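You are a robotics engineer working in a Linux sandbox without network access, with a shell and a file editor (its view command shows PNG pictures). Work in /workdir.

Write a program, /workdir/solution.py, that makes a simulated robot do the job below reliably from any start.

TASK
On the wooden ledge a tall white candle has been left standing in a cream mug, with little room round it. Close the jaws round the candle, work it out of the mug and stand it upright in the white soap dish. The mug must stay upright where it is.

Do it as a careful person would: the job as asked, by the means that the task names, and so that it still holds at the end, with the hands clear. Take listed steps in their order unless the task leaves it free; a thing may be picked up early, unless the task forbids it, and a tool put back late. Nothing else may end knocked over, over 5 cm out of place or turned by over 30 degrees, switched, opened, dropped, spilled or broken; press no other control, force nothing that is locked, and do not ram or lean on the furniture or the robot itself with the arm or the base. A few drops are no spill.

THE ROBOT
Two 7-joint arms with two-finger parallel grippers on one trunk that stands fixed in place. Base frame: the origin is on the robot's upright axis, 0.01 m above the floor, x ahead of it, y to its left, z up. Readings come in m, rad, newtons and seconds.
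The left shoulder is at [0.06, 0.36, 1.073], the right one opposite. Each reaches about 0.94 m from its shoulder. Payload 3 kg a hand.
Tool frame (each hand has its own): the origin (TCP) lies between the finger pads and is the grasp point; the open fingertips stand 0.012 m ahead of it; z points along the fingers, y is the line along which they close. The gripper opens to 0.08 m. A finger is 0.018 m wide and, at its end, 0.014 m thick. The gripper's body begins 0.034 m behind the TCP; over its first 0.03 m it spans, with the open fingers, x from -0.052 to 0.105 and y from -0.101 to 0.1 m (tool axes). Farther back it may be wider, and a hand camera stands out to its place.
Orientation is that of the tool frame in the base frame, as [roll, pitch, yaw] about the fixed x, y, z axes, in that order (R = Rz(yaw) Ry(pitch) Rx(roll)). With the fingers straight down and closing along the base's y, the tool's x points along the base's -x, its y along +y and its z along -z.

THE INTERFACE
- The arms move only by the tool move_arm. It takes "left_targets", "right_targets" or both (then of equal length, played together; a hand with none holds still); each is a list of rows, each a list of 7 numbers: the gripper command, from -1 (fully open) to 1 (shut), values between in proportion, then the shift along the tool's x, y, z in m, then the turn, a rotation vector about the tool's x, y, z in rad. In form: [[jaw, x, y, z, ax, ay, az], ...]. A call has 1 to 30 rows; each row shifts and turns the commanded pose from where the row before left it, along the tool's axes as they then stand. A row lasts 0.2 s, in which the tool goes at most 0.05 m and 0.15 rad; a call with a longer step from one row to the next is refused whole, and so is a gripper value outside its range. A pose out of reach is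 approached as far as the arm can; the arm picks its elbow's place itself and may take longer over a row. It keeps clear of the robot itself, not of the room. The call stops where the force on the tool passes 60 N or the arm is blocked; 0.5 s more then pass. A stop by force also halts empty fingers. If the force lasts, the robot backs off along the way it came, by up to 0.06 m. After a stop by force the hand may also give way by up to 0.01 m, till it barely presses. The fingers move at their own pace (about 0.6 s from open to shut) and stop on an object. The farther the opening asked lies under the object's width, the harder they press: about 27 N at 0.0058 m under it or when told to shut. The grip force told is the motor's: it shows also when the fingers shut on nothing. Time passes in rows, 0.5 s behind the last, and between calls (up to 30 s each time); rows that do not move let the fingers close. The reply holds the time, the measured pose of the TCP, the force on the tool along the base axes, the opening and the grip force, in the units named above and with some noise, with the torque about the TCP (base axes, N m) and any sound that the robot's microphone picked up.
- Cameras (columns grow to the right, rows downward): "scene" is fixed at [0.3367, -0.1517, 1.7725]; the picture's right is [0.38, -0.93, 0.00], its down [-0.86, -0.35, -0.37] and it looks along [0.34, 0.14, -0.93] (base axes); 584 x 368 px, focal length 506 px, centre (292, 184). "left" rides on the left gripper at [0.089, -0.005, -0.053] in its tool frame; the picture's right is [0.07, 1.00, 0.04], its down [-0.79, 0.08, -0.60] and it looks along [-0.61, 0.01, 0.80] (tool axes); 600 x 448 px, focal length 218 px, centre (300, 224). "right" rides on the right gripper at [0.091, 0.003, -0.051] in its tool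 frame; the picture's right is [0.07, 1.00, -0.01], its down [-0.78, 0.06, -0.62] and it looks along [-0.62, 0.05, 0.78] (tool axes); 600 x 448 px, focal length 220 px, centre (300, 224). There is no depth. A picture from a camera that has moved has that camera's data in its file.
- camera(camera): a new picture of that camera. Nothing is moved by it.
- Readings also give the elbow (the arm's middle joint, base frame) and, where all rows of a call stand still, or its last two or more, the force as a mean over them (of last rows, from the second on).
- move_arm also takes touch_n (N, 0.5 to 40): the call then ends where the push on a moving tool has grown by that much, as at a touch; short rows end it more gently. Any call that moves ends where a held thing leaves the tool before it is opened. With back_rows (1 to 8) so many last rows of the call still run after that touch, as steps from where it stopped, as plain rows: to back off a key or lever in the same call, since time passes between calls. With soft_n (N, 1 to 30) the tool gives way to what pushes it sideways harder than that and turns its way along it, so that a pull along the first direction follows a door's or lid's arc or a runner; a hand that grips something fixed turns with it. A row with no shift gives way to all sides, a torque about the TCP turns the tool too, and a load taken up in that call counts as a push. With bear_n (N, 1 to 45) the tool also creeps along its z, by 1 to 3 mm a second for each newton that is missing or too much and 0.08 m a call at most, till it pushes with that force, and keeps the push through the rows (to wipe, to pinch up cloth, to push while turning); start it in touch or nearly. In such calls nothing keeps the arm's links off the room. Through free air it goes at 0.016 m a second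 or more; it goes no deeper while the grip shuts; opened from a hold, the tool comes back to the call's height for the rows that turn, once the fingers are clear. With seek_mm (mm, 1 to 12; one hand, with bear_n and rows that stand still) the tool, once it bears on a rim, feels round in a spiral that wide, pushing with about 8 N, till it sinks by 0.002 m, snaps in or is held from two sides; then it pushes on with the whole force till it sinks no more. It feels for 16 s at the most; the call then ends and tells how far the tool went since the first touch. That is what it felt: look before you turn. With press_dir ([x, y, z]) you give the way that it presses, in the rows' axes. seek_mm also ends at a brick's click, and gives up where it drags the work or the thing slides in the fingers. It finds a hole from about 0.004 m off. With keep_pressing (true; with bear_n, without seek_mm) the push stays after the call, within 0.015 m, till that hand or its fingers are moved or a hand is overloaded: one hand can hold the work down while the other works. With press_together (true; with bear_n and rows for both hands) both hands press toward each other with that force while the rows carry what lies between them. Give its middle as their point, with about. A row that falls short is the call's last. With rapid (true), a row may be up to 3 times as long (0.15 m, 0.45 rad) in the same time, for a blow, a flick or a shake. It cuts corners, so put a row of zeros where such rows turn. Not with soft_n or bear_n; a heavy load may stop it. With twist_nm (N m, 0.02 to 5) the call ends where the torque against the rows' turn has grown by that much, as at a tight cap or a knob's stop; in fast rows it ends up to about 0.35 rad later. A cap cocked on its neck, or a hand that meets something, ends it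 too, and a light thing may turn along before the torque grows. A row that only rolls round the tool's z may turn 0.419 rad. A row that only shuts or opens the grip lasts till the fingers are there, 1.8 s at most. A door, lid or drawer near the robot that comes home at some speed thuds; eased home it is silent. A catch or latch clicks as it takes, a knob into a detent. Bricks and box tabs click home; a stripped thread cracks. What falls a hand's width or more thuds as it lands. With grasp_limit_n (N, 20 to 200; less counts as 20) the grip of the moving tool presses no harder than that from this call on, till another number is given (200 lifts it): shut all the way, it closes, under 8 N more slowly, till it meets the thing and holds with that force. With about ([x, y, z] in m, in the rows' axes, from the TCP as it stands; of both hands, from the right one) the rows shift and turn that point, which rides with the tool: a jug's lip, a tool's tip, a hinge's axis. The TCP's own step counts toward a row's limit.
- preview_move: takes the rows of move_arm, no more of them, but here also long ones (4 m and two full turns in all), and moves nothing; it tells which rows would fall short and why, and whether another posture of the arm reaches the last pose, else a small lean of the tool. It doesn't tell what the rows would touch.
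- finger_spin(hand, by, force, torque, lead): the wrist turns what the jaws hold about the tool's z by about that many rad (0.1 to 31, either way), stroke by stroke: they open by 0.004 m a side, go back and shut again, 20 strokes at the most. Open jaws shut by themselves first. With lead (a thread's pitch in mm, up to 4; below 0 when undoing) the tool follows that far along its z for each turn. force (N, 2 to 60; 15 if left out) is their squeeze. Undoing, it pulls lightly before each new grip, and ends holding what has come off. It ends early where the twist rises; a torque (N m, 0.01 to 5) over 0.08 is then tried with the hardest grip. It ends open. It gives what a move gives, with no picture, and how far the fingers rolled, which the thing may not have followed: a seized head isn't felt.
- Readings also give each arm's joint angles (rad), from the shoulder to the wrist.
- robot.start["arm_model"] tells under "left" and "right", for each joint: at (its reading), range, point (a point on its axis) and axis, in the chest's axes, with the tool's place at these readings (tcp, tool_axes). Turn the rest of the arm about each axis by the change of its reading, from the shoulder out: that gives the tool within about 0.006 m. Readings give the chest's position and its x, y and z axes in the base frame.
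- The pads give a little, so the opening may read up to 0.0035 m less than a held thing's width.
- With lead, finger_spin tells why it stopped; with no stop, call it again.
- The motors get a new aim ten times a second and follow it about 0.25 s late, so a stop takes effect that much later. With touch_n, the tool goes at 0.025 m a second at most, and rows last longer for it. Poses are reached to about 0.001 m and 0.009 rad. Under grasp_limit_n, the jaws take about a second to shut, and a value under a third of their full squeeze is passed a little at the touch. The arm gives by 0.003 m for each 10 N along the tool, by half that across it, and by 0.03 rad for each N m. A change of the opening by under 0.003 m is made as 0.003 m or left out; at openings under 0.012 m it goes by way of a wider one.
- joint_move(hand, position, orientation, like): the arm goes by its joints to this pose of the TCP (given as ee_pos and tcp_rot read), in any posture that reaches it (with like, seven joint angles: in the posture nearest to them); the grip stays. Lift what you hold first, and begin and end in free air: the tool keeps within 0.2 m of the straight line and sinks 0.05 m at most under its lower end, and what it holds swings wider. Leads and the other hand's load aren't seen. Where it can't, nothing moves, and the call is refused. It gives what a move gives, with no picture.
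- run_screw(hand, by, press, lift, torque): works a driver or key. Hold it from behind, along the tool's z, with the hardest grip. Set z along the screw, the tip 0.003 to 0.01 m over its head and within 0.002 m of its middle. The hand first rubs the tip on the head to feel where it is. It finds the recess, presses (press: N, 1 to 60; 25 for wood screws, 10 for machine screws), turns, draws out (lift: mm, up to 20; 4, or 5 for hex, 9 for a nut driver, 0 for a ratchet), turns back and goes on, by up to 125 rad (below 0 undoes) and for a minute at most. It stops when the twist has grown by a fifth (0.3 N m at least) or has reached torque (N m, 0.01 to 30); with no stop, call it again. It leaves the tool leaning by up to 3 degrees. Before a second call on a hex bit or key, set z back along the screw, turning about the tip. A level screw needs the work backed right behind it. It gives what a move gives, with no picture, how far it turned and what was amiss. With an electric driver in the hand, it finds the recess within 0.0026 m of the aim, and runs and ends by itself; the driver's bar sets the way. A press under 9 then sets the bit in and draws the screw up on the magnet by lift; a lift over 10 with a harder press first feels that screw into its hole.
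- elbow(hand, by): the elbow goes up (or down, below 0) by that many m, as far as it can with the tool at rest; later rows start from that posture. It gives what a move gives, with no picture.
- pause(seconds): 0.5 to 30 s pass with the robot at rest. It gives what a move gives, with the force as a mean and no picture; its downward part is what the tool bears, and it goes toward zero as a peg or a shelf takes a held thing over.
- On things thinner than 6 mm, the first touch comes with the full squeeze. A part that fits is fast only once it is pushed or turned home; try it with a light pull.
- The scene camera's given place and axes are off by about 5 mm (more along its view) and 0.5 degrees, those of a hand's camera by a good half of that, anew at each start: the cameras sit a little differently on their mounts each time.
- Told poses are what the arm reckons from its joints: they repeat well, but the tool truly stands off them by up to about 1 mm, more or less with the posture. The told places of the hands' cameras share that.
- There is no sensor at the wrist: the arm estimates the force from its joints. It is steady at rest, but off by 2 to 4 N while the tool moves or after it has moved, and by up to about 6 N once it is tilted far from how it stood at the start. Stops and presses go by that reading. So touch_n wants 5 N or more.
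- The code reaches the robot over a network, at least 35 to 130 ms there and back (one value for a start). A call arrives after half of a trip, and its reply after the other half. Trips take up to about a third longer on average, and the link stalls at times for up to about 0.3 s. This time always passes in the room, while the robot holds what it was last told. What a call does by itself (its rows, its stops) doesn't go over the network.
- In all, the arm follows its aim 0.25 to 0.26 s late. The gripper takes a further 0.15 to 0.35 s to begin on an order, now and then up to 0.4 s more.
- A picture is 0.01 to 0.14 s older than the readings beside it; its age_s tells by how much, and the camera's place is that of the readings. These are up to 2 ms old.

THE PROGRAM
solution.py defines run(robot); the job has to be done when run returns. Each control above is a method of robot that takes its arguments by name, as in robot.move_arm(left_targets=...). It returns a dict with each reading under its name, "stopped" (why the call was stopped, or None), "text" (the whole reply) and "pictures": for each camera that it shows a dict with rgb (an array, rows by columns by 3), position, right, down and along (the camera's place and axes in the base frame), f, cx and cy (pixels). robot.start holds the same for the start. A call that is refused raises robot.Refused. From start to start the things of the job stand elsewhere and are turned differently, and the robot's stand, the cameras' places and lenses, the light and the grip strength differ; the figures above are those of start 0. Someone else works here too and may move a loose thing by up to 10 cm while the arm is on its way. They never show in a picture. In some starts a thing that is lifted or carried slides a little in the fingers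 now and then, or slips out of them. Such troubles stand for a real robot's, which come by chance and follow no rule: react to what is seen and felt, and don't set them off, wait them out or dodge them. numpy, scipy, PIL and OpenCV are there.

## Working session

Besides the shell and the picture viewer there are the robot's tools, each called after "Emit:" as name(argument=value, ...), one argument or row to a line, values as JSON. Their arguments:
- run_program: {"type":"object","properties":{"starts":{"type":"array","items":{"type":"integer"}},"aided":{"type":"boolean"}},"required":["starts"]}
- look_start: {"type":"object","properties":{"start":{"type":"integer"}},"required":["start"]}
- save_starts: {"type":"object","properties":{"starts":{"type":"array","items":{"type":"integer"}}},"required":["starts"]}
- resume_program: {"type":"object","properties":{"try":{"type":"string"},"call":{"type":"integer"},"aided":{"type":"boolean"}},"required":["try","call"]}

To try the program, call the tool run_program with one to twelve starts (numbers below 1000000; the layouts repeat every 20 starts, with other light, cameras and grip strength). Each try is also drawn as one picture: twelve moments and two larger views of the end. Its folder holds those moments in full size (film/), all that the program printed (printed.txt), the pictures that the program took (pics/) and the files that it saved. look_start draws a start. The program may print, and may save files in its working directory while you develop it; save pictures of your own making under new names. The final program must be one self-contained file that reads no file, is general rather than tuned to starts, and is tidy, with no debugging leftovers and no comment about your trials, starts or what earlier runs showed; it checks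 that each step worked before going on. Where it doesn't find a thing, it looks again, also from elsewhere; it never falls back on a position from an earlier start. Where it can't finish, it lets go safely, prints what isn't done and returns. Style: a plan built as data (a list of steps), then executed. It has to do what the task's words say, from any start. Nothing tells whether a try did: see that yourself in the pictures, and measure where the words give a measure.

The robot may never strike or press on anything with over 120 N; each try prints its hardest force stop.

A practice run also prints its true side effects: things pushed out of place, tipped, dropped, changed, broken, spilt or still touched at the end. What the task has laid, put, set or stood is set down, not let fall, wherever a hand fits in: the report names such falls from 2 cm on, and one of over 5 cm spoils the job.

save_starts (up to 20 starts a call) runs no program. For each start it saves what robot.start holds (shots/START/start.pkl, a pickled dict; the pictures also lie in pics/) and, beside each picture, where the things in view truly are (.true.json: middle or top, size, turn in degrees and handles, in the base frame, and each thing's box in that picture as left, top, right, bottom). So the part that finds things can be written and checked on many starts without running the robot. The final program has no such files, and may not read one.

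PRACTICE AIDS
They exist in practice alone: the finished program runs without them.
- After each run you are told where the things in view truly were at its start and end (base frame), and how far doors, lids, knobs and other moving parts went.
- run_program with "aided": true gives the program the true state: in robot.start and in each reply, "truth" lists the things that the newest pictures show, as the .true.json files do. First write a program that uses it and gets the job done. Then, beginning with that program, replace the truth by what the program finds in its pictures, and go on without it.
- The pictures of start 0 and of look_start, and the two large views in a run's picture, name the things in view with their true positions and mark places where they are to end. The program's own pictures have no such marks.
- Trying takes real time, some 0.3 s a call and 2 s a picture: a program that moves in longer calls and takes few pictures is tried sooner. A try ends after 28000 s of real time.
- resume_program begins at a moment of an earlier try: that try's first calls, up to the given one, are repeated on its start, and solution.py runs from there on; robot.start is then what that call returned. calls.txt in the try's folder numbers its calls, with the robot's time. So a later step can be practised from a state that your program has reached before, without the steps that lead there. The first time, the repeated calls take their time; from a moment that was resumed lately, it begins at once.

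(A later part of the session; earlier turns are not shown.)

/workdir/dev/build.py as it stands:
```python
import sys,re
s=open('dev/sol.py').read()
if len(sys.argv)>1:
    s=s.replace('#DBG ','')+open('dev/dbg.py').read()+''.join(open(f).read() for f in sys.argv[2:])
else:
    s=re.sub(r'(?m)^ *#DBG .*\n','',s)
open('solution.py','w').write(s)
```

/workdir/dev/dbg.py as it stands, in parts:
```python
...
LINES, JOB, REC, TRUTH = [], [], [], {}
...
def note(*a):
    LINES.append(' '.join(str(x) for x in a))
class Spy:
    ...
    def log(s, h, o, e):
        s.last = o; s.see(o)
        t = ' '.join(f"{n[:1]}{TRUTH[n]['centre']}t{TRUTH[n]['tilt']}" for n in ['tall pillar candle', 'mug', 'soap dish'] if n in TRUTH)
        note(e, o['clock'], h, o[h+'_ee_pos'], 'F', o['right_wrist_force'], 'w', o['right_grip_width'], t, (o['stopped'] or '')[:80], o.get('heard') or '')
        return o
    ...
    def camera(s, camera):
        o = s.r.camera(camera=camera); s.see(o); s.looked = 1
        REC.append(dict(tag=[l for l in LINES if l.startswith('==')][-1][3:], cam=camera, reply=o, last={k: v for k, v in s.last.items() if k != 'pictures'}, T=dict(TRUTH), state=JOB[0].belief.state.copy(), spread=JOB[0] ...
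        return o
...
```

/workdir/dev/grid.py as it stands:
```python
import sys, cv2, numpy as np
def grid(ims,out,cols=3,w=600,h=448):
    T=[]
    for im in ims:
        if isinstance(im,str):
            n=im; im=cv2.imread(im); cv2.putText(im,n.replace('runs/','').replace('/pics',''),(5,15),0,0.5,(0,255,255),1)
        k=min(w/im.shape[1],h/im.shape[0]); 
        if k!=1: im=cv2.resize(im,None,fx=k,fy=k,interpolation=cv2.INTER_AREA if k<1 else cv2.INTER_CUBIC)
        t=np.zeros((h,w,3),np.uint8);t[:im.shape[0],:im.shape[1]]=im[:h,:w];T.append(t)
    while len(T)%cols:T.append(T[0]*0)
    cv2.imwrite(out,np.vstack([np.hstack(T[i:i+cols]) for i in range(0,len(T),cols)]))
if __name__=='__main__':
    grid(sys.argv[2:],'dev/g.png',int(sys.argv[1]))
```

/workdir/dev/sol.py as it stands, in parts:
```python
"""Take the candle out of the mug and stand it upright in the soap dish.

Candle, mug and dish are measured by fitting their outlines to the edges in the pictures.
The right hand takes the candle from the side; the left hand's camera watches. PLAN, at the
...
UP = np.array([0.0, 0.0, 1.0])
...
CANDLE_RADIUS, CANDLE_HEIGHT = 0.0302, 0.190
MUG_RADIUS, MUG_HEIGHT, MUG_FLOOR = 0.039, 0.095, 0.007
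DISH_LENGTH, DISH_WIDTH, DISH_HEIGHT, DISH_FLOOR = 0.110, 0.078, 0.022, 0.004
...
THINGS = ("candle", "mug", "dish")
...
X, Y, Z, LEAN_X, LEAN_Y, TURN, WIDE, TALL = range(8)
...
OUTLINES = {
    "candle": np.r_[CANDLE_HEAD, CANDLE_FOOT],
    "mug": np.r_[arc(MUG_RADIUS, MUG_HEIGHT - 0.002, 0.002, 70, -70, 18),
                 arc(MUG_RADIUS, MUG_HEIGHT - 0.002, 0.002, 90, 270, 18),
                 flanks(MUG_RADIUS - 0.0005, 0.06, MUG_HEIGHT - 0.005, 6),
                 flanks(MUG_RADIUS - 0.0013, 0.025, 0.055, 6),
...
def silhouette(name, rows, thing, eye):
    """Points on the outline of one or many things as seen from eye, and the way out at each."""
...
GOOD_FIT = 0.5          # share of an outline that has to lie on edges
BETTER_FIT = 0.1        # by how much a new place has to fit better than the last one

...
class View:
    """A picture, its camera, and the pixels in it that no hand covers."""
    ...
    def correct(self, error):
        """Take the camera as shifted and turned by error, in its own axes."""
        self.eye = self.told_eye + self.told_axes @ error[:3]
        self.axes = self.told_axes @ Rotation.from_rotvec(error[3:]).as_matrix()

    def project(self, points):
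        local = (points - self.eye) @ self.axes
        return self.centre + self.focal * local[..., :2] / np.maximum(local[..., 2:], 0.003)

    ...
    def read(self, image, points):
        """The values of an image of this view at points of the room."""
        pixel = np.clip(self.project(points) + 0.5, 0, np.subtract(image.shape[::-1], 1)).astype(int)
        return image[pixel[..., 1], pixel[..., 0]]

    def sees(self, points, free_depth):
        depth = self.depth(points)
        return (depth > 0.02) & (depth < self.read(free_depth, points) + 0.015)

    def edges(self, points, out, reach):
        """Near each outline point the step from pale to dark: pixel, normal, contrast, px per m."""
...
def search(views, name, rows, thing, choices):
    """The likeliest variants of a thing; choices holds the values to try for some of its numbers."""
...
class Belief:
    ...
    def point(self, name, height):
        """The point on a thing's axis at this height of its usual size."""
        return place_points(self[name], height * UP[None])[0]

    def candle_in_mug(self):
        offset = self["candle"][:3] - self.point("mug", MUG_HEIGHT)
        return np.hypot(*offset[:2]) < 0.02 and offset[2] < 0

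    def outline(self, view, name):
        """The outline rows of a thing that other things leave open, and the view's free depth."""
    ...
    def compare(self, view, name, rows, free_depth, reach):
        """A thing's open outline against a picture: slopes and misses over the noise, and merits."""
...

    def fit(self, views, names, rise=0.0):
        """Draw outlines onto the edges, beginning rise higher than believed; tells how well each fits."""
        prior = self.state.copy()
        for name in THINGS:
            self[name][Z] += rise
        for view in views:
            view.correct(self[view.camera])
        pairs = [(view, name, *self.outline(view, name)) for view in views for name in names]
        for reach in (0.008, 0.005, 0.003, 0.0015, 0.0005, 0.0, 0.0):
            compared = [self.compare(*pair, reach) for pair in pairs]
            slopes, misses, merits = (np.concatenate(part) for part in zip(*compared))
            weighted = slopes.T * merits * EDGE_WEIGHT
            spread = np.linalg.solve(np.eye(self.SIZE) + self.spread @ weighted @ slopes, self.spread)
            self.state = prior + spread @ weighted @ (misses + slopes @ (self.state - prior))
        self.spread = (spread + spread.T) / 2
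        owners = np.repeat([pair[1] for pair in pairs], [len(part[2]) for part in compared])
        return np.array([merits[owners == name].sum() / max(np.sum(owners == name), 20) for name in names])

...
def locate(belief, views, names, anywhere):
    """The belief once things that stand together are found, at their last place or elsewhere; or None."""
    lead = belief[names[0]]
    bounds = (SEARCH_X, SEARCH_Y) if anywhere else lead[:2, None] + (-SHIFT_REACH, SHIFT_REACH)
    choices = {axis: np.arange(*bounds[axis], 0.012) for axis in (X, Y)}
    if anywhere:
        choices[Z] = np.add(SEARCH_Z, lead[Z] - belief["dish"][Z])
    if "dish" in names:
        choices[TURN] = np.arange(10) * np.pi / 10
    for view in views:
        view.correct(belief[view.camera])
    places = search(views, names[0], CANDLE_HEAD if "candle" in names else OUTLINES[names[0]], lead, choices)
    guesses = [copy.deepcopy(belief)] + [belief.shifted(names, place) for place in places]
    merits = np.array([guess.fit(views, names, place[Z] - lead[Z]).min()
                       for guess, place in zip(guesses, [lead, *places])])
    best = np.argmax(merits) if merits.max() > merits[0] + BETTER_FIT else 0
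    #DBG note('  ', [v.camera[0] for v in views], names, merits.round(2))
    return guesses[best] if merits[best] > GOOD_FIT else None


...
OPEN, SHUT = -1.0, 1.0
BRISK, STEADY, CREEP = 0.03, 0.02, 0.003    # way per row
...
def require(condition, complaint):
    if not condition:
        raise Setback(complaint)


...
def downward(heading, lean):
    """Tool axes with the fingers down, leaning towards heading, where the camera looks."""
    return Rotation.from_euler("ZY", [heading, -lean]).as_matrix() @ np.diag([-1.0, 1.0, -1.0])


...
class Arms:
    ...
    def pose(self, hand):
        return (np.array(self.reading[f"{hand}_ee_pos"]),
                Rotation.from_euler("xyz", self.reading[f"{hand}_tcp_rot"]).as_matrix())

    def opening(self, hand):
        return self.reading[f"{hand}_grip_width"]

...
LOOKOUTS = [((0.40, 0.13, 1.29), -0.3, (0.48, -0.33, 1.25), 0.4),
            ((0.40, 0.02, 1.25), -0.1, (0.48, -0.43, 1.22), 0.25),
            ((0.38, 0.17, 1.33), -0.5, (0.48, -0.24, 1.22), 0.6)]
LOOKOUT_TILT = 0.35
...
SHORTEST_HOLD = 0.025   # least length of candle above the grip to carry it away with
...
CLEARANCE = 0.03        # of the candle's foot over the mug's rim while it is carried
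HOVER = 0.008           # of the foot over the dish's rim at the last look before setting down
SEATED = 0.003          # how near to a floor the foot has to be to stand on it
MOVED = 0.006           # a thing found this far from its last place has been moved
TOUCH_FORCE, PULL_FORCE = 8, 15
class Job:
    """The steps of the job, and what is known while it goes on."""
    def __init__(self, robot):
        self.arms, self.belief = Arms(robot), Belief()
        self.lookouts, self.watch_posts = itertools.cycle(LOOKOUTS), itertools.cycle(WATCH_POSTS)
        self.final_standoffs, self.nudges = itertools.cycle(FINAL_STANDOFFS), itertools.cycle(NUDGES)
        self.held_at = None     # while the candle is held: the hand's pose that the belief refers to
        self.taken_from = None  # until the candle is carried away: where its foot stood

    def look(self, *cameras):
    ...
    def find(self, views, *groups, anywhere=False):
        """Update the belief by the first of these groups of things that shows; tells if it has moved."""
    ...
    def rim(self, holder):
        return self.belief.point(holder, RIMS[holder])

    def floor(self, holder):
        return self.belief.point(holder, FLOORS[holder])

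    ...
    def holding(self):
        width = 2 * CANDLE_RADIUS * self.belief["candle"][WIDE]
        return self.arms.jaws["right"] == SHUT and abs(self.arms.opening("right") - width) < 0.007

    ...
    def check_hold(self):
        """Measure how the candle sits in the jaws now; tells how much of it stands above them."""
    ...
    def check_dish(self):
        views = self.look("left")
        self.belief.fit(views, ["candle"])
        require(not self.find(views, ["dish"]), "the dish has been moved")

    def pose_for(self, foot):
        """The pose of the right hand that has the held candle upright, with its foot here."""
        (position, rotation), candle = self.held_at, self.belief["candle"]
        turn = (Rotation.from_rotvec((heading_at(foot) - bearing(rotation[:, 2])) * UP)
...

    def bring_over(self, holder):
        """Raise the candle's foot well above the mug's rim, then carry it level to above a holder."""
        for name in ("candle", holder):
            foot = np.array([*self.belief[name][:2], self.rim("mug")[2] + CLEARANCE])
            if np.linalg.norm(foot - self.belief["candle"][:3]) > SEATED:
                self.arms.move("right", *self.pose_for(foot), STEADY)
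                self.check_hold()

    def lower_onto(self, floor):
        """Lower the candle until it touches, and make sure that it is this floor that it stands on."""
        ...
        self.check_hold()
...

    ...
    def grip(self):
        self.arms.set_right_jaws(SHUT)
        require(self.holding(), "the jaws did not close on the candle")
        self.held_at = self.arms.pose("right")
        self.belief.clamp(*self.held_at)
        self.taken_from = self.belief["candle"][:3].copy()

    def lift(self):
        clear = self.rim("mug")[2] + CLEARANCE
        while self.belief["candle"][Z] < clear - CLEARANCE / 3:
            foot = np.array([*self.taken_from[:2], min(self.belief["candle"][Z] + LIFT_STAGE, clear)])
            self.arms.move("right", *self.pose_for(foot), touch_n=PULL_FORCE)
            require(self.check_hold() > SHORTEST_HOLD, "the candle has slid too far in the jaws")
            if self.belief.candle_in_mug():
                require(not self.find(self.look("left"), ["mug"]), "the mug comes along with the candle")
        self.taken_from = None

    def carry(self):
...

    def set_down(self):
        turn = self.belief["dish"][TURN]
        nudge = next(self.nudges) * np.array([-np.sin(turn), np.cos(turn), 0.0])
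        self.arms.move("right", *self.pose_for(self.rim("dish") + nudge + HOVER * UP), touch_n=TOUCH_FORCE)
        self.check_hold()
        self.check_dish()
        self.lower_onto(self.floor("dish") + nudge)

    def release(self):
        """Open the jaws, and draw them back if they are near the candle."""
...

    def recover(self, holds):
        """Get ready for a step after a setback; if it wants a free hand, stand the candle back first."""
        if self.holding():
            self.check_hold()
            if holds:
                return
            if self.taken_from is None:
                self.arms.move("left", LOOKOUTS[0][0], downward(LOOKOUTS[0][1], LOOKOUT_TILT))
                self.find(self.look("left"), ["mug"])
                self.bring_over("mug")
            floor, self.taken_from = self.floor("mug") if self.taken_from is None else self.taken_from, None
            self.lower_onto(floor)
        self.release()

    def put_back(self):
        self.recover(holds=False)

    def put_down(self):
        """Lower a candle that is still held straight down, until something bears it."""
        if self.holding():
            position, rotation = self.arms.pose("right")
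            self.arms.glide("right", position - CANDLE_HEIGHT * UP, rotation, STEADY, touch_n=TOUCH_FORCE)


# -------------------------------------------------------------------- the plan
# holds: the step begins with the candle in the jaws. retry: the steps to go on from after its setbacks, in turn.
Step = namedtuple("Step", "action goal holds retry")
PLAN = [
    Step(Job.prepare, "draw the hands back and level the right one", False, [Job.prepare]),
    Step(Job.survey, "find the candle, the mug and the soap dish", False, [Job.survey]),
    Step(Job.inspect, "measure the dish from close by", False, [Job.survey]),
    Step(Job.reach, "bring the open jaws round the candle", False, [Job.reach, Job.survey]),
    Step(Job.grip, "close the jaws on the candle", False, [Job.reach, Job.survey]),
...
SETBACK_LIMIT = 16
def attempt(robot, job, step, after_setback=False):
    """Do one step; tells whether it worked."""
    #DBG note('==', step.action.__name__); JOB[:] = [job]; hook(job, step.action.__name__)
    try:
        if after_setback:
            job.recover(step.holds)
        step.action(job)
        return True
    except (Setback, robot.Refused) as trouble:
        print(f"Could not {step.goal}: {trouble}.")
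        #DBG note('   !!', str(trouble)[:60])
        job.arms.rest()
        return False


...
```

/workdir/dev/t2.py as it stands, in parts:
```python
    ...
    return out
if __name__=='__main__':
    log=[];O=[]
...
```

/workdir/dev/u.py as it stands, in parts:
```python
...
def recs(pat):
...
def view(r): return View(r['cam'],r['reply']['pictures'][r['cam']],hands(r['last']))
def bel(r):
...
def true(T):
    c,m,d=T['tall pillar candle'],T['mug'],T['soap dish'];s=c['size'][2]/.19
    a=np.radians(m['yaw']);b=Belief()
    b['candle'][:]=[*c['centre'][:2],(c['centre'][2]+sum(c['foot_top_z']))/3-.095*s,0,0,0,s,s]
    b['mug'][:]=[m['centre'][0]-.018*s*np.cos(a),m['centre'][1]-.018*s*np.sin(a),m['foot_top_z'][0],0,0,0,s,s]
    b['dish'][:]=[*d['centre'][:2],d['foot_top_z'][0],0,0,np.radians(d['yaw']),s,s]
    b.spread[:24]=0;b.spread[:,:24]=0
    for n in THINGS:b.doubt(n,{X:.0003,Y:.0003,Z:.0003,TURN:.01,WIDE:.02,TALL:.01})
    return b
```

View /workdir/dev/g.png

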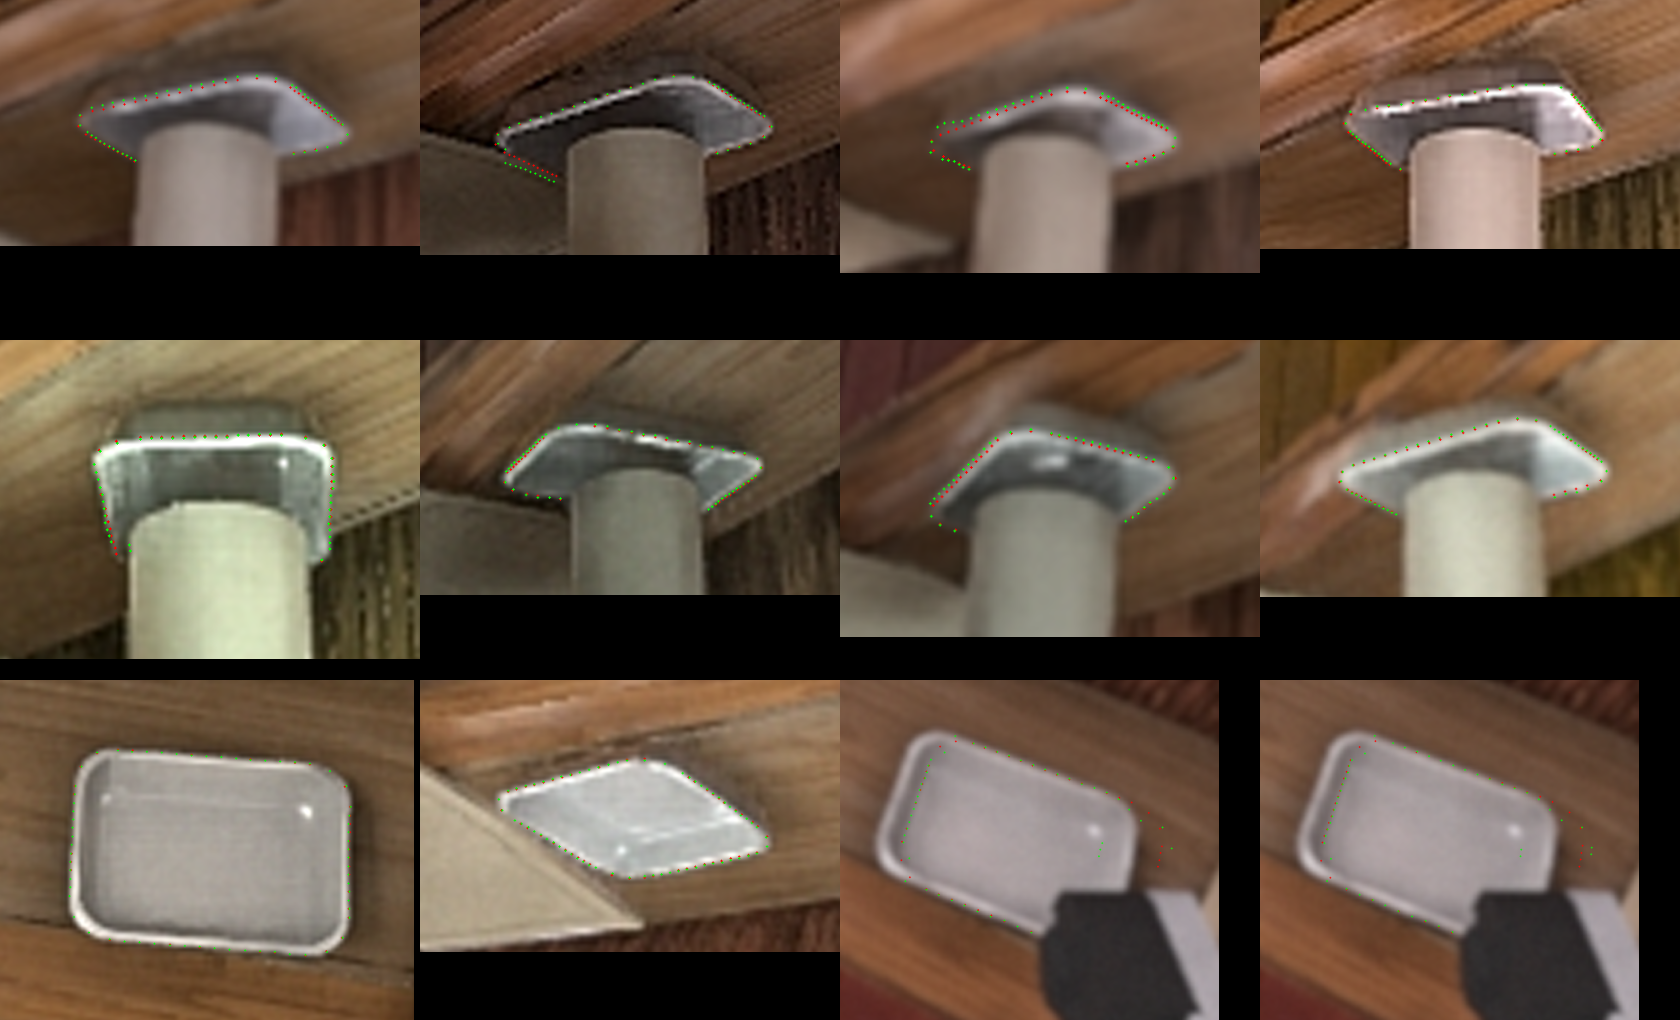

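```bash
cd /workdir && cat > dev/t4.py <<'E'
from u import *
log={n:[] for n in THINGS};W=[]
for n,rec in recs('009_*'):
    for r in rec:
        if r['tag'] not in('survey','inspect','reach','verify'):continue
        b=true(r['T']);b.state[24:]=bel(rec[-1]).state[24:];b['mug'][WIDE]*=.0402/MUG_RADIUS;v=view(r);m=b.fit([v],THINGS);t=true(r['T'])
        W.append([[(b[k][j]/t[k][j]-1)*1000 if mm>.55 else np.nan for j in(WIDE,TALL)] for k,mm in zip(THINGS,m)])
        for nm,mm in zip(THINGS,m):
            if mm<.55:continue
            rows,fd=b.outline(v,nm);P,o=silhouette(nm,rows,b[nm],v.eye);vis=v.sees(P,fd)
            f,nr,c,zm=v.edges(P[vis],o[vis],0.001);mi=np.sum((f-v.project(P[vis]))*nr,1);me=b.compare(v,nm,rows,fd,0)[2]
            for row,*a in zip(rows[vis],mi/zm*1000,c,me):log[nm].append((np.where((OUTLINES[nm]==row).all(1))[0][0],*a))
print(np.nanmedian(W,0).ravel())
for nm in('mug','dish'):
    L=np.array(log[nm]);I=range(len(OUTLINES[nm]))
    print(nm,'res',np.array([np.median(L[(L[:,0]==i)&(L[:,2]>.1),1]) if ((L[:,0]==i)&(L[:,2]>.1)).sum()>3 else np.nan for i in I]))
    print('merit',np.array([int(100*np.mean(L[L[:,0]==i,3])) if (L[:,0]==i).sum()>3 else -1 for i in I]))
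E
python3 dev/t4.py
```

```text
[-0.8 -1.9 33.7  5.8  1.9 -0.1]
mug res [ 0.1  0.1  0.1  0.2  0.2  0.2  0.2  0.2  0.2  0.1  0.1  0.1  0.1  0.1  0.1  0.1  0.1  0.1 -0.2  0.1  0.1 -0.   0.1  0.1  0.2  0.2  0.1  0.2  0.1 -0.1 -0.1 -0.  -0.1  0.1  0.1 -0.1 -0.3 -0.1 -0.1
  0.   0.   0.2  0.2 -0.  -0.  -0.1 -0.2 -0.3 -0.2 -0.   0.   0.2  0.3  0.4  0.3  0.2  0.1 -0.  -0.2 -0.3  0.4  0.4  0.2  0.2  0.1  0.1  0.1  0.2  0.3  0.5  0.5  0.4]
merit [54 69 75 81 84 86 86 87 88 88 90 90 91 91 89 90 86 71 62 67 70 94 96 93 91 88 92 91 97 95 94 92 86 53 64 72 74 81 79 80 70 64 80 79 77 75 68 67 80 82 82 81 75 67 67 76 84 87 86 81 71 71 77 77 72 61
 66 76 71 59 59 75]
dish res [-0.  -0.1 -0.1 -0.1 -0.  -0.1 -0.   0.  -0.1 -0.   0.  -0.  -0.   0.  -0.1 -0.1  0.   0.1  0.1  0.1  0.1  0.1  0.1  0.   0.   0.1  0.   0.   0.1  0.1  0.1  0.1  0.1  0.   0.   0.   0.  -0.   0.
  0.   0.1  0.   0.1  0.   0.1  0.   0.   0.1  0.   0.   0.  -0.  -0.  -0.   0.  -0.  -0.  -0.   0.   0.1  0.   0.1  0.1  0. ]
merit [95 90 89 90 93 86 83 91 90 88 90 87 90 91 91 93 94 94 95 96 96 95 95 95 95 94 94 94 91 91 92 93 92 92 93 94 92 92 91 93 93 93 93 93 94 93 93 93 92 90 93 93 87 88 90 88 89 92 91 91 90 90 89 88]
```

```bash
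cd /workdir && cat > dev/replay.py <<'E'
"""Replay recorded pictures through the job's logic (moves are no-ops)."""
import sys,types,pickle,glob,numpy as np,multiprocessing as mp,time
def load(edit=None):
    src=open('dev/sol.py').read().replace('#DBG ','')
    for a,b in edit or []:
        assert a in src,a;src=src.replace(a,b)
    m=types.ModuleType('m');m.LINES=[];m.note=lambda *a:m.LINES.append(a);exec(src,m.__dict__);return m
def one(arg):
    f,edit=arg;m=load(edit);rec=pickle.load(open(f,'rb'));out={}
    class A(m.Arms):
        def __init__(s):s.jaws={'left':-1,'right':-1};s.i=0;s.reading=rec[0]['last']
        def look(s,*cams):
            V=[]
            for c in cams:
                while rec[s.i]['cam']!=c or rec[s.i]['tag']!=s.tag:s.i+=1
                r=s.r=rec[s.i];s.i+=1;s.reading=r['last']
                V.append(m.View(c,r['reply']['pictures'][c],[(*s.pose(h),s.opening(h)) for h in s.jaws]))
            return V
        def glide(s,*a,**k):s.reading=rec[min(s.i,len(rec)-1)]['last']
        move=glide
        def set_right_jaws(s,c):s.jaws['right']=c;s.reading=dict(s.reading,right_grip_width=rec[s.i]['last']['right_grip_width'])
    m.Arms=lambda r:A();j=m.Job(None);t0=time.time()
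    for st in m.PLAN[1:]:
        j.arms.tag=n=st.action.__name__;m.note('==',n)
        try:st.action(j)
        except IndexError:break
        except m.Setback as e:out['!!']=n+' '+str(e)[:30];break
        T=j.arms.r['T'];b=j.belief
        out[n]=np.r_[b.point('candle',.095)-T['tall pillar candle']['centre'],b.point('dish',.011)-T['soap dish']['centre']]*1000
    return f.split('/')[1],out,m.LINES,time.time()-t0
def main(pats,edit=None,verbose=True):
    np.set_printoptions(precision=1,suppress=True,linewidth=200)
    with mp.Pool() as p:R=p.map(one,[(f,edit) for pat in pats for f in sorted(glob.glob(f'runs/{pat}*/rec.pkl'))])
    for k in('survey','inspect','reach','carry','set_down'):
        E=np.array([o[k] for _,o,_,_ in R if k in o]);N=[n for n,o,_,_ in R if k in o];E=np.c_[E,E[:,:3]-E[:,3:]]
        print(k,len(E),'rms',np.sqrt((E**2).mean(0)),'max',abs(E).max(0),N[abs(E[:,6:8]).max(1).argmax()])
    print([(n,o['!!']) for n,o,_,_ in R if '!!' in o and 'slid' not in o['!!']],'time',round(max(r[3] for r in R),1))
    M={}
    for n,_,L,_ in R:
        for l in L:
            if l[0]=='==':tag=l[1]
            elif l[0]=='  ':
                v=l[3];M.setdefault(f'{tag} {l[2]}',[]).append((v.max() if tag=='survey' else v[0],round(v.max()-v[0],2),n))
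            elif l[0]=='   hold':M.setdefault('hold',[]).append((l[2],0,n))
            elif l[0]=='   seat':M.setdefault('seat',[]).append((l[1],l[1],n))
    if verbose:
      for k,v in M.items():print(k,len(v),'med',np.median([a[0] for a in v]).round(2),'min',*[f'{a[0]}@{a[2]}' for a in sorted(v)[:2]],'gain',*max((a[1],a[2]) for a in v))
if __name__=='__main__':main(sys.argv[1:])
E
nproc; export OMP_NUM_THREADS=1 OPENBLAS_NUM_THREADS=1; python3 dev/replay.py 009 | head -6
python3 - <<'E'
s=open('dev/sol.py').read()
def rep(a,b):
    global s
    assert s.count(a)>=1,a
    s=s.replace(a,b)
rep('0.039, 0.095, 0.007','0.0403, 0.0955, 0.007')
rep('''    def fit(self, views, names, rise=0.0):
        """Draw outlines onto the edges, beginning rise higher than believed; tells how well each fits."""
        prior = self.state.copy()
        for name in THINGS:
            self[name][Z] += rise
        for view in views:
            view.correct(self[view.camera])
''','''    def align(self, view, name):
        """Shift a view's camera a little, so that a thing's outline lies roughly where it shows."""
        thing = self[name]
        view.correct(self[view.camera])
        nearby = {axis: thing[axis] + np.linspace(-0.012, 0.012, 5) for axis in (X, Y)}
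        shown = search([view], name, self.outline(view, name)[0], thing, nearby)[0]
        self[view.camera][:3] += (thing - shown)[:3] @ view.told_axes

    def fit(self, views, names, align=False):
        """Draw these things' outlines onto the edges in the pictures; tells how well each fits."""
        prior = self.state.copy()
        for view in views:
            if align:
                self.align(view, names[0])
            view.correct(self[view.camera])
''')
rep('(0.008, 0.005, 0.003, 0.0015, 0.0005, 0.0, 0.0)','(0.005, 0.003, 0.002, 0.001, 0.0005, 0.0, 0.0)')
rep('''    merits = np.array([guess.fit(views, names, place[Z] - lead[Z]).min()
                       for guess, place in zip(guesses, [lead, *places])])
    best = np.argmax(merits) if merits.max() > merits[0] + BETTER_FIT else 0
    #DBG note('  ', [v.camera[0] for v in views], names, merits.round(2))
    return guesses[best] if merits[best] > GOOD_FIT else None
''','''    merits = np.array([guess.fit(views, names, align=anywhere) for guess in guesses])
    gains = np.mean(merits - merits[0], axis=1)
    best = np.argmax(gains) if gains.max() > BETTER_FIT or merits[0].min() < GOOD_FIT else 0
    #DBG note('  ', [v.camera[0] for v in views], names, merits.min(axis=1).round(2))
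    return guesses[best] if merits[best].min() >= GOOD_FIT else None
''')
rep('BETTER_FIT = 0.1 ','BETTER_FIT = 0.15')
open('dev/sol.py','w').write(s)
E
python3 dev/replay.py 009
```

```text
2
survey 12 rms [3.1 2.5 2.4 2.5 2.8 2.8 1.3 1.5 0.6] max [6.1 4.6 3.7 4.5 7.2 4.3 3.5 2.6 1. ] 009_start106
inspect 12 rms [1.7 1.7 1.6 1.7 1.6 1.8 1.8 1.7 0.5] max [3.3 3.6 3.  3.3 2.7 2.9 5.4 5.4 1.4] 009_start106
reach 11 rms [1.3 1.2 1.1 1.6 1.5 1.3 0.6 0.8 0.5] max [3.1 1.9 2.3 2.7 2.7 2.5 1.1 1.5 1.3] 009_start118
carry 8 rms [0.5 0.6 1.  0.8 0.5 1.1 0.6 0.5 0.6] max [0.9 0.9 1.8 1.4 0.9 2.5 0.9 0.8 1.1] 009_start107
set_down 8 rms [0.9 0.5 1.1 1.2 0.8 1.1 1.  0.5 0.4] max [1.6 0.7 2.3 2.6 1.2 2.4 2.5 1.3 1.1] 009_start107
[('009_start106', 'reach the candle has been moved')] time 3.2
survey 12 rms [2.9 2.1 2.4 2.7 2.2 2.9 0.7 1.8 0.8] max [5.4 4.2 3.5 5.  4.  5.5 1.6 4.5 2.1] 009_start106
inspect 12 rms [1.5 1.3 1.3 1.5 1.6 1.6 0.9 0.8 0.6] max [3.2 2.1 2.5 3.2 2.8 2.7 1.7 1.4 1.4] 009_start117
reach 11 rms [1.4 1.2 1.  1.5 1.5 1.2 0.6 0.8 0.5] max [3.1 1.8 2.1 2.7 2.8 2.4 1.1 1.5 1.3] 009_start118
carry 8 rms [0.5 0.6 1.1 0.8 0.5 1.1 0.6 0.5 0.6] max [0.9 0.9 1.8 1.4 0.9 2.5 0.9 0.8 1.1] 009_start107
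set_down 8 rms [0.9 0.5 1.1 0.8 0.6 1.1 0.6 0.3 0.4] max [1.6 0.7 2.4 1.2 0.9 2.4 0.9 0.4 1.1] 009_start118
[] time 3.2
survey ['dish'] 12 med 0.93 min 0.87@009_start117 0.89@009_start107 gain 0.94 009_start119
survey ['candle', 'mug'] 12 med 0.78 min 0.71@009_start107 0.76@009_start117 gain 0.88 009_start103
inspect ['dish'] 36 med 0.91 min 0.81@009_start103 0.85@009_start117 gain 0.05 009_start114
reach ['candle', 'mug'] 34 med 0.76 min 0.69@009_start106 0.69@009_start118 gain 0.03 009_start119
reach ['candle'] 11 med 0.95 min 0.89@009_start118 0.9@009_start110 gain 0.01 009_start118
hold 52 med 0.93 min 0.72@009_start117 0.77@009_start118 gain 0 009_start119
lift ['mug'] 8 med 0.76 min 0.73@009_start110 0.74@009_start102 gain 0.01 009_start117
carry ['dish'] 8 med 0.88 min 0.8@009_start107 0.82@009_start103 gain 0.04 009_start103
set_down ['dish'] 8 med 0.82 min 0.57@009_start107 0.77@009_start103 gain 0.15 009_start107
seat 8 med 0.05 min -0.4@009_start119 -0.1@009_start102 gain 0.4 009_start117
verify ['candle'] 8 med 0.8 min 0.78@009_start102 0.78@009_start117 gain 0.0 009_start119
verify ['mug'] 8 med 0.78 min 0.74@009_start118 0.75@009_start108 gain 0.01 009_start107
verify ['dish'] 8 med 0.84 min 0.76@009_start107 0.83@009_start103 gain 0.06 009_start107
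```

```bash
cd /workdir && python3 - <<'E'
s=open('dev/sol.py').read()
def rep(a,b):
    global s
    assert s.count(a)>=1,a
    s=s.replace(a,b)
rep("< 0.02 and offset[2] < 0","< 0.02 and offset[2] < -0.003")
rep('''        self.taken_from = None  # until the candle is carried away: where its foot stood
''','''        self.home = None        # and where its foot can be stood back
''')
rep('''self.taken_from = self.belief["candle"][:3].copy()''','''self.home = self.belief["candle"][:3].copy()''')
rep("*self.taken_from[:2]","*self.home[:2]")
rep('''                require(not self.find(self.look("left"), ["mug"]), "the mug comes along with the candle")
        self.taken_from = None
''','''                require(self.belief.fit(self.look("left"), ["mug"])[0] > GOOD_FIT, "the mug has not stayed put")
''')
rep('''        self.arms.move("right", *self.pose_for(self.rim("dish") + nudge + HOVER * UP), touch_n=TOUCH_FORCE)
        self.check_hold()
        self.check_dish()
        self.lower_onto''','''        self.move_candle(self.rim("dish") + nudge + LAST_LOOK * UP, touch_n=TOUCH_FORCE)
        self.check_dish()
        self.move_candle(self.rim("dish") + nudge + HOVER * UP, touch_n=TOUCH_FORCE)
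        self.lower_onto''')
rep('''                self.arms.move("right", *self.pose_for(foot), STEADY)
                self.check_hold()
''','''                self.move_candle(foot)
''')
rep('''            self.arms.move("right", *self.pose_for(foot), touch_n=PULL_FORCE)
            require(self.check_hold() > SHORTEST_HOLD, "the candle has slid too far in the jaws")
''','''            hold = self.move_candle(foot, touch_n=PULL_FORCE)
            require(hold > SHORTEST_HOLD, "the candle has slid too far in the jaws")
''')
rep('''    def bring_over(self''','''    def move_candle(self, foot, **options):
        """Bring the held candle's foot to this point; tells how much of it stands above the jaws then."""
        self.arms.move("right", *self.pose_for(foot), STEADY, **options)
        return self.check_hold()

    def bring_over(self''')
rep('''HOVER = 0.008           # of the foot over the dish's rim at the last look before setting down
''','''LAST_LOOK = 0.045       # of the foot over the dish's rim while all of the rim still shows
HOVER = 0.008           # of the foot over the dish's rim where it begins to creep
''')
a=s.index('    def recover(self, holds)');b=s.index('    def put_down(self)')
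s=s[:a]+'''    def put_back(self):
        """Stand a held candle back where it was taken from or, once it is out of there, in the mug."""
        if not self.holding():
            return
        self.check_hold()
        foot = self.belief["candle"][:3]
        if foot[2] > self.rim("mug")[2] - SEATED or np.linalg.norm(foot[:2] - self.home[:2]) > 2 * MOVED:
            left, heading, _, _ = LOOKOUTS[0]
            self.arms.move("left", left, downward(heading, LOOKOUT_TILT))
            self.find(self.look("left"), ["mug"])
            self.bring_over("mug")
            self.belief.fit(self.look("left"), ["candle", "mug"])
            self.home = self.floor("mug")
            self.move_candle(self.rim("mug") + HOVER * UP, touch_n=TOUCH_FORCE)
        self.lower_onto(self.home)

'''+s[b:]
rep('''        if after_setback:
            job.recover(step.holds)
''','''        if after_setback and step.holds:
            job.check_hold()
        elif after_setback:
            job.put_back()
            job.release()
''')
open('dev/sol.py','w').write(s)
E
cat > dev/faults.py <<'E'

SEEN = Counter()
def hook(job, name):
    global SETBACK_LIMIT
    SEEN[name] += 1
    if name == 'prepare':
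        yaws = {122: 0, 26: 1, 79: 2, 72: 3, -156: 4, -75: 5, -89: 6, 87: 7, 60: 8, -163: 9, 129: 10, -40: 11, 22: 12, -174: 13, -22: 14, 124: 15, -15: 16, -171: 17, 101: 18, 69: 19}
        job.arms.robot.camera(camera='scene'); REC.clear()
    if name == 'inspect' and SEEN[name] == 1:
        yaws = {122: 0, 26: 1, 79: 2, 72: 3, -156: 4, -75: 5, -89: 6, 87: 7, 60: 8, -163: 9, 129: 10, -40: 11, 22: 12, -174: 13, -22: 14, 124: 15, -15: 16, -171: 17, 101: 18, 69: 19}
        SEEN['layout'] = yaws[min(yaws, key=lambda y: abs(y-TRUTH['soap dish']['yaw']))]
    f = FAULTS.get(SEEN['layout']); b = job.belief
    if SEEN[name] > 1 or name in ('prepare', 'survey'): return
    if (f, name) in (('dishA', 'carry'), ('dishB', 'set_down')):
        b['dish'][[X, Y, TURN]] += (0.02, -0.07, 0.4) if f == 'dishA' else (-0.02, 0.05, -0.3)
    if (f, name) in (('mugL', 'reach'), ('mugR', 'reach')):
        for n in ('candle', 'mug'): b[n][:2] += (0.01, 0.05) if f == 'mugL' else (-0.02, -0.09)
    if (f, name) == ('rim', 'carry'): job.nudges = iter([0.008]+[0]*9)
    if (f, name) == ('back', 'carry'): job.nudges = iter([0.009, -0.009, 0.012, -0.02]+[0]*9)
    if (f, name) == ('giveup', 'carry'): job.nudges = iter([0.009]*9); SETBACK_LIMIT = 2
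    if (f, name) == ('drop', 'lift'):
        job.arms.set_right_jaws(OPEN); p, R = job.arms.pose('right'); job.arms.move('right', p+0.068*UP, R); job.arms.set_right_jaws(SHUT)
    if (f, name) == ('ledge', 'release'):
        d = job.floor('dish'); job.move_candle(d+0.05*UP); job.move_candle(d+(0, .1, .05)); job.lower_onto(d+(0, .1, -.004))
FAULTS = {1: 'dishA', 3: 'dishB', 9: 'mugL', 7: 'mugR', 0: 'rim', 16: 'back', 14: 'giveup', 13: 'drop', 6: 'ledge'}
E
python3 dev/build.py dbg dev/faults.py && python3 -c "import solution"
```

```text
(no output)
```

Emit:
run_program(
  starts=[101,103,109,107,100,116,114,113,106],
  aided=true,
)

```text
start 101: the program ran to its end; ended at 57 s after 53 calls; force stops 0; side effects: none; picture: runs/010_start101/film.png
truly, at the start (base frame, m): tall pillar candle middle [0.708, 0.073, 1.039], turned -3.0 degrees; soap dish middle [0.706, -0.297, 0.946], turned 26.0 degrees; mug middle [0.709, 0.091, 0.983], turned 87.0 degrees; toilet roll middle [0.658, 0.223, 1.174], turned -57.0 degrees; toilet roll middle [0.674, 0.244, 1.079], turned -7.0 degrees; toilet roll middle [0.666, 0.256, 0.983], turned -47.0 degrees; air freshener can middle [0.778, 0.242, 1.07], turned 62.0 degrees
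truly, at the end (base frame, m): tall pillar candle middle [0.706, -0.297, 1.036], turned -30.0 degrees; soap dish middle [0.705, -0.297, 0.946], turned 26.0 degrees; mug middle [0.709, 0.09, 0.983], turned 87.0 degrees; beige face flannel middle [0.732, -0.504, 0.938], its own corners [[0.82, -0.598, 0.938], [0.826, -0.421, 0.938], [0.649, -0.414, 0.938], [0.642, -0.59, 0.938]], 100% lying open; toilet roll middle [0.658, 0.223, 1.174], turned -57.0 degrees; toilet roll middle [0.674, 0.244, 1.079], turned -7.0 degrees; toilet roll middle [0.666, 0.256, 0.983], turned -47.0 degrees
Could not carry the candle over the dish: the dish has been moved.
The candle stands upright in the soap dish.

start 103: the program ran to its end; ended at 63 s after 63 calls; force stops 0; side effects: none; picture: runs/010_start103/film.png
truly, at the start (base frame, m): tall pillar candle middle [0.713, -0.113, 1.038], turned -23.0 degrees; soap dish middle [0.68, -0.412, 0.946], turned 72.0 degrees; mug middle [0.72, -0.097, 0.983], turned 67.0 degrees; toilet roll middle [0.702, 0.099, 1.175], turned -69.0 degrees; toilet roll middle [0.722, 0.116, 1.079], turned -19.0 degrees; air freshener can middle [0.777, 0.006, 1.07], turned 110.0 degrees; toilet roll middle [0.717, 0.129, 0.983], turned -59.0 degrees; beige face flannel middle [0.688, -0.59, 0.937], its own corners [[0.766, -0.692, 0.938], [0.789, -0.516, 0.938], [0.614, -0.492, 0.938], [0.59, -0.667, 0.938]], 100% lying open
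truly, at the end (base frame, m): tall pillar candle middle [0.682, -0.413, 1.035], turned -49.0 degrees; soap dish middle [0.682, -0.412, 0.946], turned 72.0 degrees; mug middle [0.72, -0.097, 0.983], turned 67.0 degrees; beige face flannel middle [0.688, -0.59, 0.937], its own corners [[0.766, -0.692, 0.938], [0.789, -0.516, 0.938], [0.614, -0.492, 0.938], [0.59, -0.667, 0.938]], 100% lying open; toilet roll middle [0.702, 0.099, 1.175], turned -69.0 degrees; toilet roll middle [0.722, 0.116, 1.079], turned -19.0 degrees; air freshener can middle [0.777, 0.006, 1.07], turned 110.0 degrees; toilet roll middle [0.717, 0.129, 0.983], turned -59.0 degrees
Could not stand the candle in the dish: the dish is not to be seen.
Could not carry the candle over the dish: the dish has been moved.
The candle stands upright in the soap dish.

start 109: the program ran to its end; ended at 56 s after 50 calls; force stops 0; side effects: none; picture: runs/010_start109/film.png
truly, at the start (base frame, m): tall pillar candle middle [0.652, -0.034, 1.04], turned -18.0 degrees; soap dish middle [0.665, -0.273, 0.943], turned -163.0 degrees; mug middle [0.658, -0.016, 0.982], turned 72.0 degrees; toilet roll middle [0.635, 0.207, 1.17], turned -65.0 degrees; toilet roll middle [0.654, 0.225, 1.075], turned -15.0 degrees; air freshener can middle [0.716, 0.114, 1.076], turned 90.0 degrees; toilet roll middle [0.649, 0.237, 0.979], turned -55.0 degrees; beige face flannel middle [0.669, -0.556, 0.935], its own corners [[0.756, -0.651, 0.935], [0.765, -0.474, 0.935], [0.587, -0.464, 0.935], [0.579, -0.641, 0.935]], 100% lying open
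truly, at the end (base frame, m): tall pillar candle middle [0.665, -0.273, 1.037], turned -39.0 degrees; soap dish middle [0.665, -0.273, 0.943], turned -163.0 degrees; mug middle [0.658, -0.016, 0.982], turned 72.0 degrees; toilet roll middle [0.635, 0.207, 1.17], turned -65.0 degrees; toilet roll middle [0.654, 0.225, 1.075], turned -15.0 degrees; air freshener can middle [0.716, 0.114, 1.076], turned 90.0 degrees; beige face flannel middle [0.669, -0.556, 0.935], its own corners [[0.756, -0.651, 0.935], [0.765, -0.474, 0.935], [0.587, -0.464, 0.935], [0.579, -0.641, 0.935]], 100% lying open; toilet roll middle [0.649, 0.237, 0.979], turned -55.0 degrees
Could not bring the open jaws round the candle: the candle has been moved.
The candle stands upright in the soap dish.

start 107: the program ran to its end; ended at 131 s after 108 calls; force stops 0; side effects: none; picture: runs/010_start107/film.png
truly, at the start (base frame, m): tall pillar candle middle [0.725, -0.015, 1.035], turned 6.0 degrees; soap dish middle [0.697, -0.328, 0.949], turned 87.0 degrees; mug middle [0.723, 0.002, 0.984], turned 96.0 degrees; toilet roll middle [0.702, 0.199, 1.166], turned -113.0 degrees; toilet roll middle [0.728, 0.197, 1.075], turned -63.0 degrees; air freshener can middle [0.786, 0.088, 1.079], turned 17.0 degrees; toilet roll middle [0.733, 0.209, 0.984], turned -103.0 degrees; white hand towel middle [0.634, 0.496, 1.326], its own corners [[0.565, 0.493, 1.164], [0.584, 0.485, 0.995], [0.657, 0.587, 1.313], [0.637, 0.492, 1.703]], 10% lying open
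truly, at the end (base frame, m): tall pillar candle middle [0.697, -0.329, 1.032], turned -26.0 degrees; soap dish middle [0.697, -0.328, 0.949], turned 87.0 degrees; mug middle [0.723, 0.002, 0.984], turned 96.0 degrees; beige face flannel middle [0.689, -0.601, 0.942], its own corners [[0.768, -0.702, 0.942], [0.789, -0.526, 0.942], [0.613, -0.504, 0.942], [0.592, -0.68, 0.942]], 100% lying open; toilet roll middle [0.702, 0.199, 1.166], turned -113.0 degrees; toilet roll middle [0.728, 0.197, 1.075], turned -63.0 degrees; air freshener can middle [0.786, 0.088, 1.079], turned 17.0 degrees; toilet roll middle [0.733, 0.209, 0.984], turned -103.0 degrees
Could not bring the open jaws round the candle: the candle has been moved.
Could not work the candle out of the mug: the candle has slid too far in the jaws.
Could not work the candle out of the mug: the candle has slid too far in the jaws.
Could not work the candle out of the mug: stopped in row 4 (right hand): the held thing left the tool; the commanded pose is now the measured one.
The candle stands upright in the soap dish.

start 100: the program ran to its end; ended at 63 s after 62 calls; force stops 0; side effects: none; picture: runs/010_start100/film.png
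truly, at the start (base frame, m): tall pillar candle middle [0.664, -0.021, 1.018], turned -20.0 degrees; soap dish middle [0.658, -0.146, 0.931], turned 122.0 degrees; mug middle [0.67, -0.005, 0.966], turned 70.0 degrees; toilet roll middle [0.634, 0.207, 1.146], turned -67.0 degrees; toilet roll middle [0.653, 0.223, 1.056], turned -17.0 degrees; toilet roll middle [0.648, 0.235, 0.965], turned -57.0 degrees; air freshener can middle [0.738, 0.104, 1.063], turned 74.0 degrees; white hand towel middle [0.582, 0.455, 1.307], its own corners [[0.513, 0.453, 1.146], [0.532, 0.444, 0.977], [0.605, 0.546, 1.295], [0.585, 0.451, 1.685]], 10% lying open
truly, at the end (base frame, m): tall pillar candle middle [0.658, -0.146, 1.015], turned -34.0 degrees; soap dish middle [0.658, -0.146, 0.931], turned 122.0 degrees; mug middle [0.67, -0.005, 0.966], turned 70.0 degrees; toilet roll middle [0.634, 0.207, 1.146], turned -67.0 degrees; toilet roll middle [0.653, 0.223, 1.056], turned -17.0 degrees; white hand towel middle [0.582, 0.455, 1.307], its own corners [[0.513, 0.453, 1.146], [0.532, 0.444, 0.977], [0.605, 0.546, 1.295], [0.585, 0.451, 1.685]], 10% lying open; toilet roll middle [0.648, 0.235, 0.965], turned -57.0 degrees; air freshener can middle [0.738, 0.104, 1.063], turned 74.0 degrees
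Could not stand the candle in the dish: its foot stopped at the wrong height.
The candle stands upright in the soap dish.

start 116: the program ran to its end; ended at 149 s after 147 calls; force stops 0; side effects: none; picture: runs/010_start116/film.png
truly, at the start (base frame, m): tall pillar candle middle [0.752, -0.104, 1.022], turned -8.0 degrees; soap dish middle [0.731, -0.208, 0.935], turned -15.0 degrees; mug middle [0.754, -0.088, 0.97], turned 82.0 degrees; toilet roll middle [0.704, 0.051, 1.164], turned -81.0 degrees; toilet roll middle [0.727, 0.063, 1.068], turned -31.0 degrees; toilet roll middle [0.725, 0.077, 0.973], turned -71.0 degrees; beige face flannel middle [0.719, -0.618, 0.928], its own corners [[0.798, -0.719, 0.928], [0.82, -0.544, 0.928], [0.644, -0.52, 0.928], [0.622, -0.696, 0.928]], 100% lying open; air freshener can middle [0.825, 0.011, 1.066], turned 27.0 degrees; white hand towel middle [0.672, 0.479, 1.312], its own corners [[0.603, 0.478, 1.151], [0.622, 0.469, 0.981], [0.696, 0.571, 1.3], [0.676, 0.475, 1.69]], 10% lying open
truly, at the end (base frame, m): tall pillar candle middle [0.732, -0.208, 1.019], turned -16.0 degrees; soap dish middle [0.732, -0.208, 0.935], turned -15.0 degrees; mug middle [0.756, -0.088, 0.97], turned 82.0 degrees; toilet roll middle [0.704, 0.051, 1.164], turned -81.0 degrees; toilet roll middle [0.727, 0.063, 1.068], turned -31.0 degrees; air freshener can middle [0.825, 0.011, 1.066], turned 27.0 degrees; beige face flannel middle [0.719, -0.618, 0.928], its own corners [[0.798, -0.719, 0.928], [0.82, -0.544, 0.928], [0.644, -0.52, 0.928], [0.622, -0.696, 0.928]], 100% lying open; toilet roll middle [0.725, 0.077, 0.973], turned -71.0 degrees
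Could not stand the candle in the dish: its foot stopped at the wrong height.
Could not stand the candle in the dish: its foot stopped at the wrong height.
Could not stand the candle in the dish: its foot stopped at the wrong height.
Could not stand the candle in the dish: its foot stopped at the wrong height.
The candle stands upright in the soap dish.

start 114: the program ran to its end; ended at 77 s after 74 calls; force stops 0; side effects: none; picture: runs/010_start114/film.png
truly, at the start (base frame, m): tall pillar candle middle [0.705, 0.015, 1.027], turned 8.0 degrees; soap dish middle [0.694, -0.134, 0.94], turned -22.0 degrees; mug middle [0.702, 0.032, 0.975], turned 98.0 degrees; toilet roll middle [0.624, 0.214, 1.171], turned -73.0 degrees; toilet roll middle [0.645, 0.23, 1.075], turned -23.0 degrees; air freshener can middle [0.732, 0.153, 1.066], turned 50.0 degrees; toilet roll middle [0.641, 0.243, 0.978], turned -63.0 degrees
truly, at the end (base frame, m): tall pillar candle middle [0.703, 0.014, 1.027], turned 4.0 degrees; soap dish middle [0.694, -0.135, 0.94], turned -22.0 degrees; mug middle [0.702, 0.032, 0.975], turned 98.0 degrees; air freshener can middle [0.732, 0.153, 1.066], turned 50.0 degrees; toilet roll middle [0.624, 0.214, 1.171], turned -73.0 degrees; toilet roll middle [0.645, 0.23, 1.075], turned -23.0 degrees; toilet roll middle [0.641, 0.243, 0.978], turned -63.0 degrees; white hand towel middle [0.567, 0.526, 1.317], its own corners [[0.499, 0.518, 1.155], [0.518, 0.511, 0.986], [0.584, 0.619, 1.304], [0.571, 0.522, 1.694]], 10% lying open
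Could not stand the candle in the dish: its foot stopped at the wrong height.
Could not stand the candle in the dish: its foot stopped at the wrong height.
The job is not finished. Not done: carry the candle over the dish; stand the candle in the dish; let go and draw the hand clear; see that candle and mug stand upright.

start 113: the program ran to its end; ended at 84 s after 73 calls; force stops 0; side effects: none; picture: runs/010_start113/film.png
truly, at the start (base frame, m): tall pillar candle middle [0.708, -0.13, 1.031], turned -13.0 degrees; soap dish middle [0.709, -0.382, 0.936], turned -174.0 degrees; mug middle [0.712, -0.112, 0.974], turned 77.0 degrees; toilet roll middle [0.699, 0.107, 1.162], turned -21.0 degrees; toilet roll middle [0.7, 0.133, 1.067], turned 29.0 degrees; air freshener can middle [0.781, 0.002, 1.066], turned 91.0 degrees; toilet roll middle [0.687, 0.138, 0.972], turned -11.0 degrees; beige face flannel middle [0.681, -0.623, 0.928], its own corners [[0.76, -0.724, 0.928], [0.782, -0.548, 0.928], [0.606, -0.525, 0.928], [0.584, -0.7, 0.928]], 100% lying open
truly, at the end (base frame, m): tall pillar candle middle [0.709, -0.381, 1.028], turned -34.0 degrees; soap dish middle [0.709, -0.381, 0.936], turned -174.0 degrees; mug middle [0.712, -0.112, 0.974], turned 77.0 degrees; beige face flannel middle [0.681, -0.623, 0.928], its own corners [[0.76, -0.724, 0.928], [0.782, -0.548, 0.928], [0.606, -0.525, 0.928], [0.584, -0.7, 0.928]], 100% lying open; toilet roll middle [0.699, 0.107, 1.162], turned -21.0 degrees; toilet roll middle [0.7, 0.133, 1.067], turned 29.0 degrees; toilet roll middle [0.687, 0.138, 0.972], turned -11.0 degrees; air freshener can middle [0.781, 0.002, 1.066], turned 91.0 degrees
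Could not work the candle out of the mug: the candle has slipped out of the jaws.
The candle stands upright in the soap dish.

start 106: the program ran to its end; ended at 152 s after 134 calls; force stops 0; side effects: none; picture: runs/010_start106/film.png
truly, at the start (base frame, m): tall pillar candle middle [0.722, -0.035, 1.029], turned 13.0 degrees; soap dish middle [0.663, -0.396, 0.932], turned -89.0 degrees; mug middle [0.717, -0.016, 0.971], turned 103.0 degrees; toilet roll middle [0.697, 0.183, 1.147], turned -74.0 degrees; toilet roll middle [0.717, 0.198, 1.056], turned -24.0 degrees; air freshener can middle [0.783, 0.069, 1.062], turned -2.0 degrees; toilet roll middle [0.714, 0.21, 0.966], turned -64.0 degrees
truly, at the end (base frame, m): tall pillar candle middle [0.659, -0.397, 1.026], turned -16.0 degrees; soap dish middle [0.66, -0.396, 0.932], turned -89.0 degrees; mug middle [0.717, -0.016, 0.971], turned 103.0 degrees; beige face flannel middle [0.668, -0.59, 0.923], its own corners [[0.746, -0.692, 0.923], [0.77, -0.516, 0.923], [0.594, -0.491, 0.923], [0.57, -0.666, 0.923]], 100% lying open; toilet roll middle [0.697, 0.183, 1.147], turned -74.0 degrees; toilet roll middle [0.717, 0.198, 1.056], turned -24.0 degrees; air freshener can middle [0.783, 0.069, 1.062], turned -2.0 degrees; toilet roll middle [0.714, 0.21, 0.966], turned -64.0 degrees
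Could not see that candle and mug stand upright: the candle is not in the dish.
Could not see that candle and mug stand upright: the candle is not in the dish.
Could not measure the dish from close by: the right hand fell short.
Could not measure the dish from close by: the right hand fell short.
Could not stand the candle in the dish: its foot stopped at the wrong height.
The candle stands upright in the soap dish.
```

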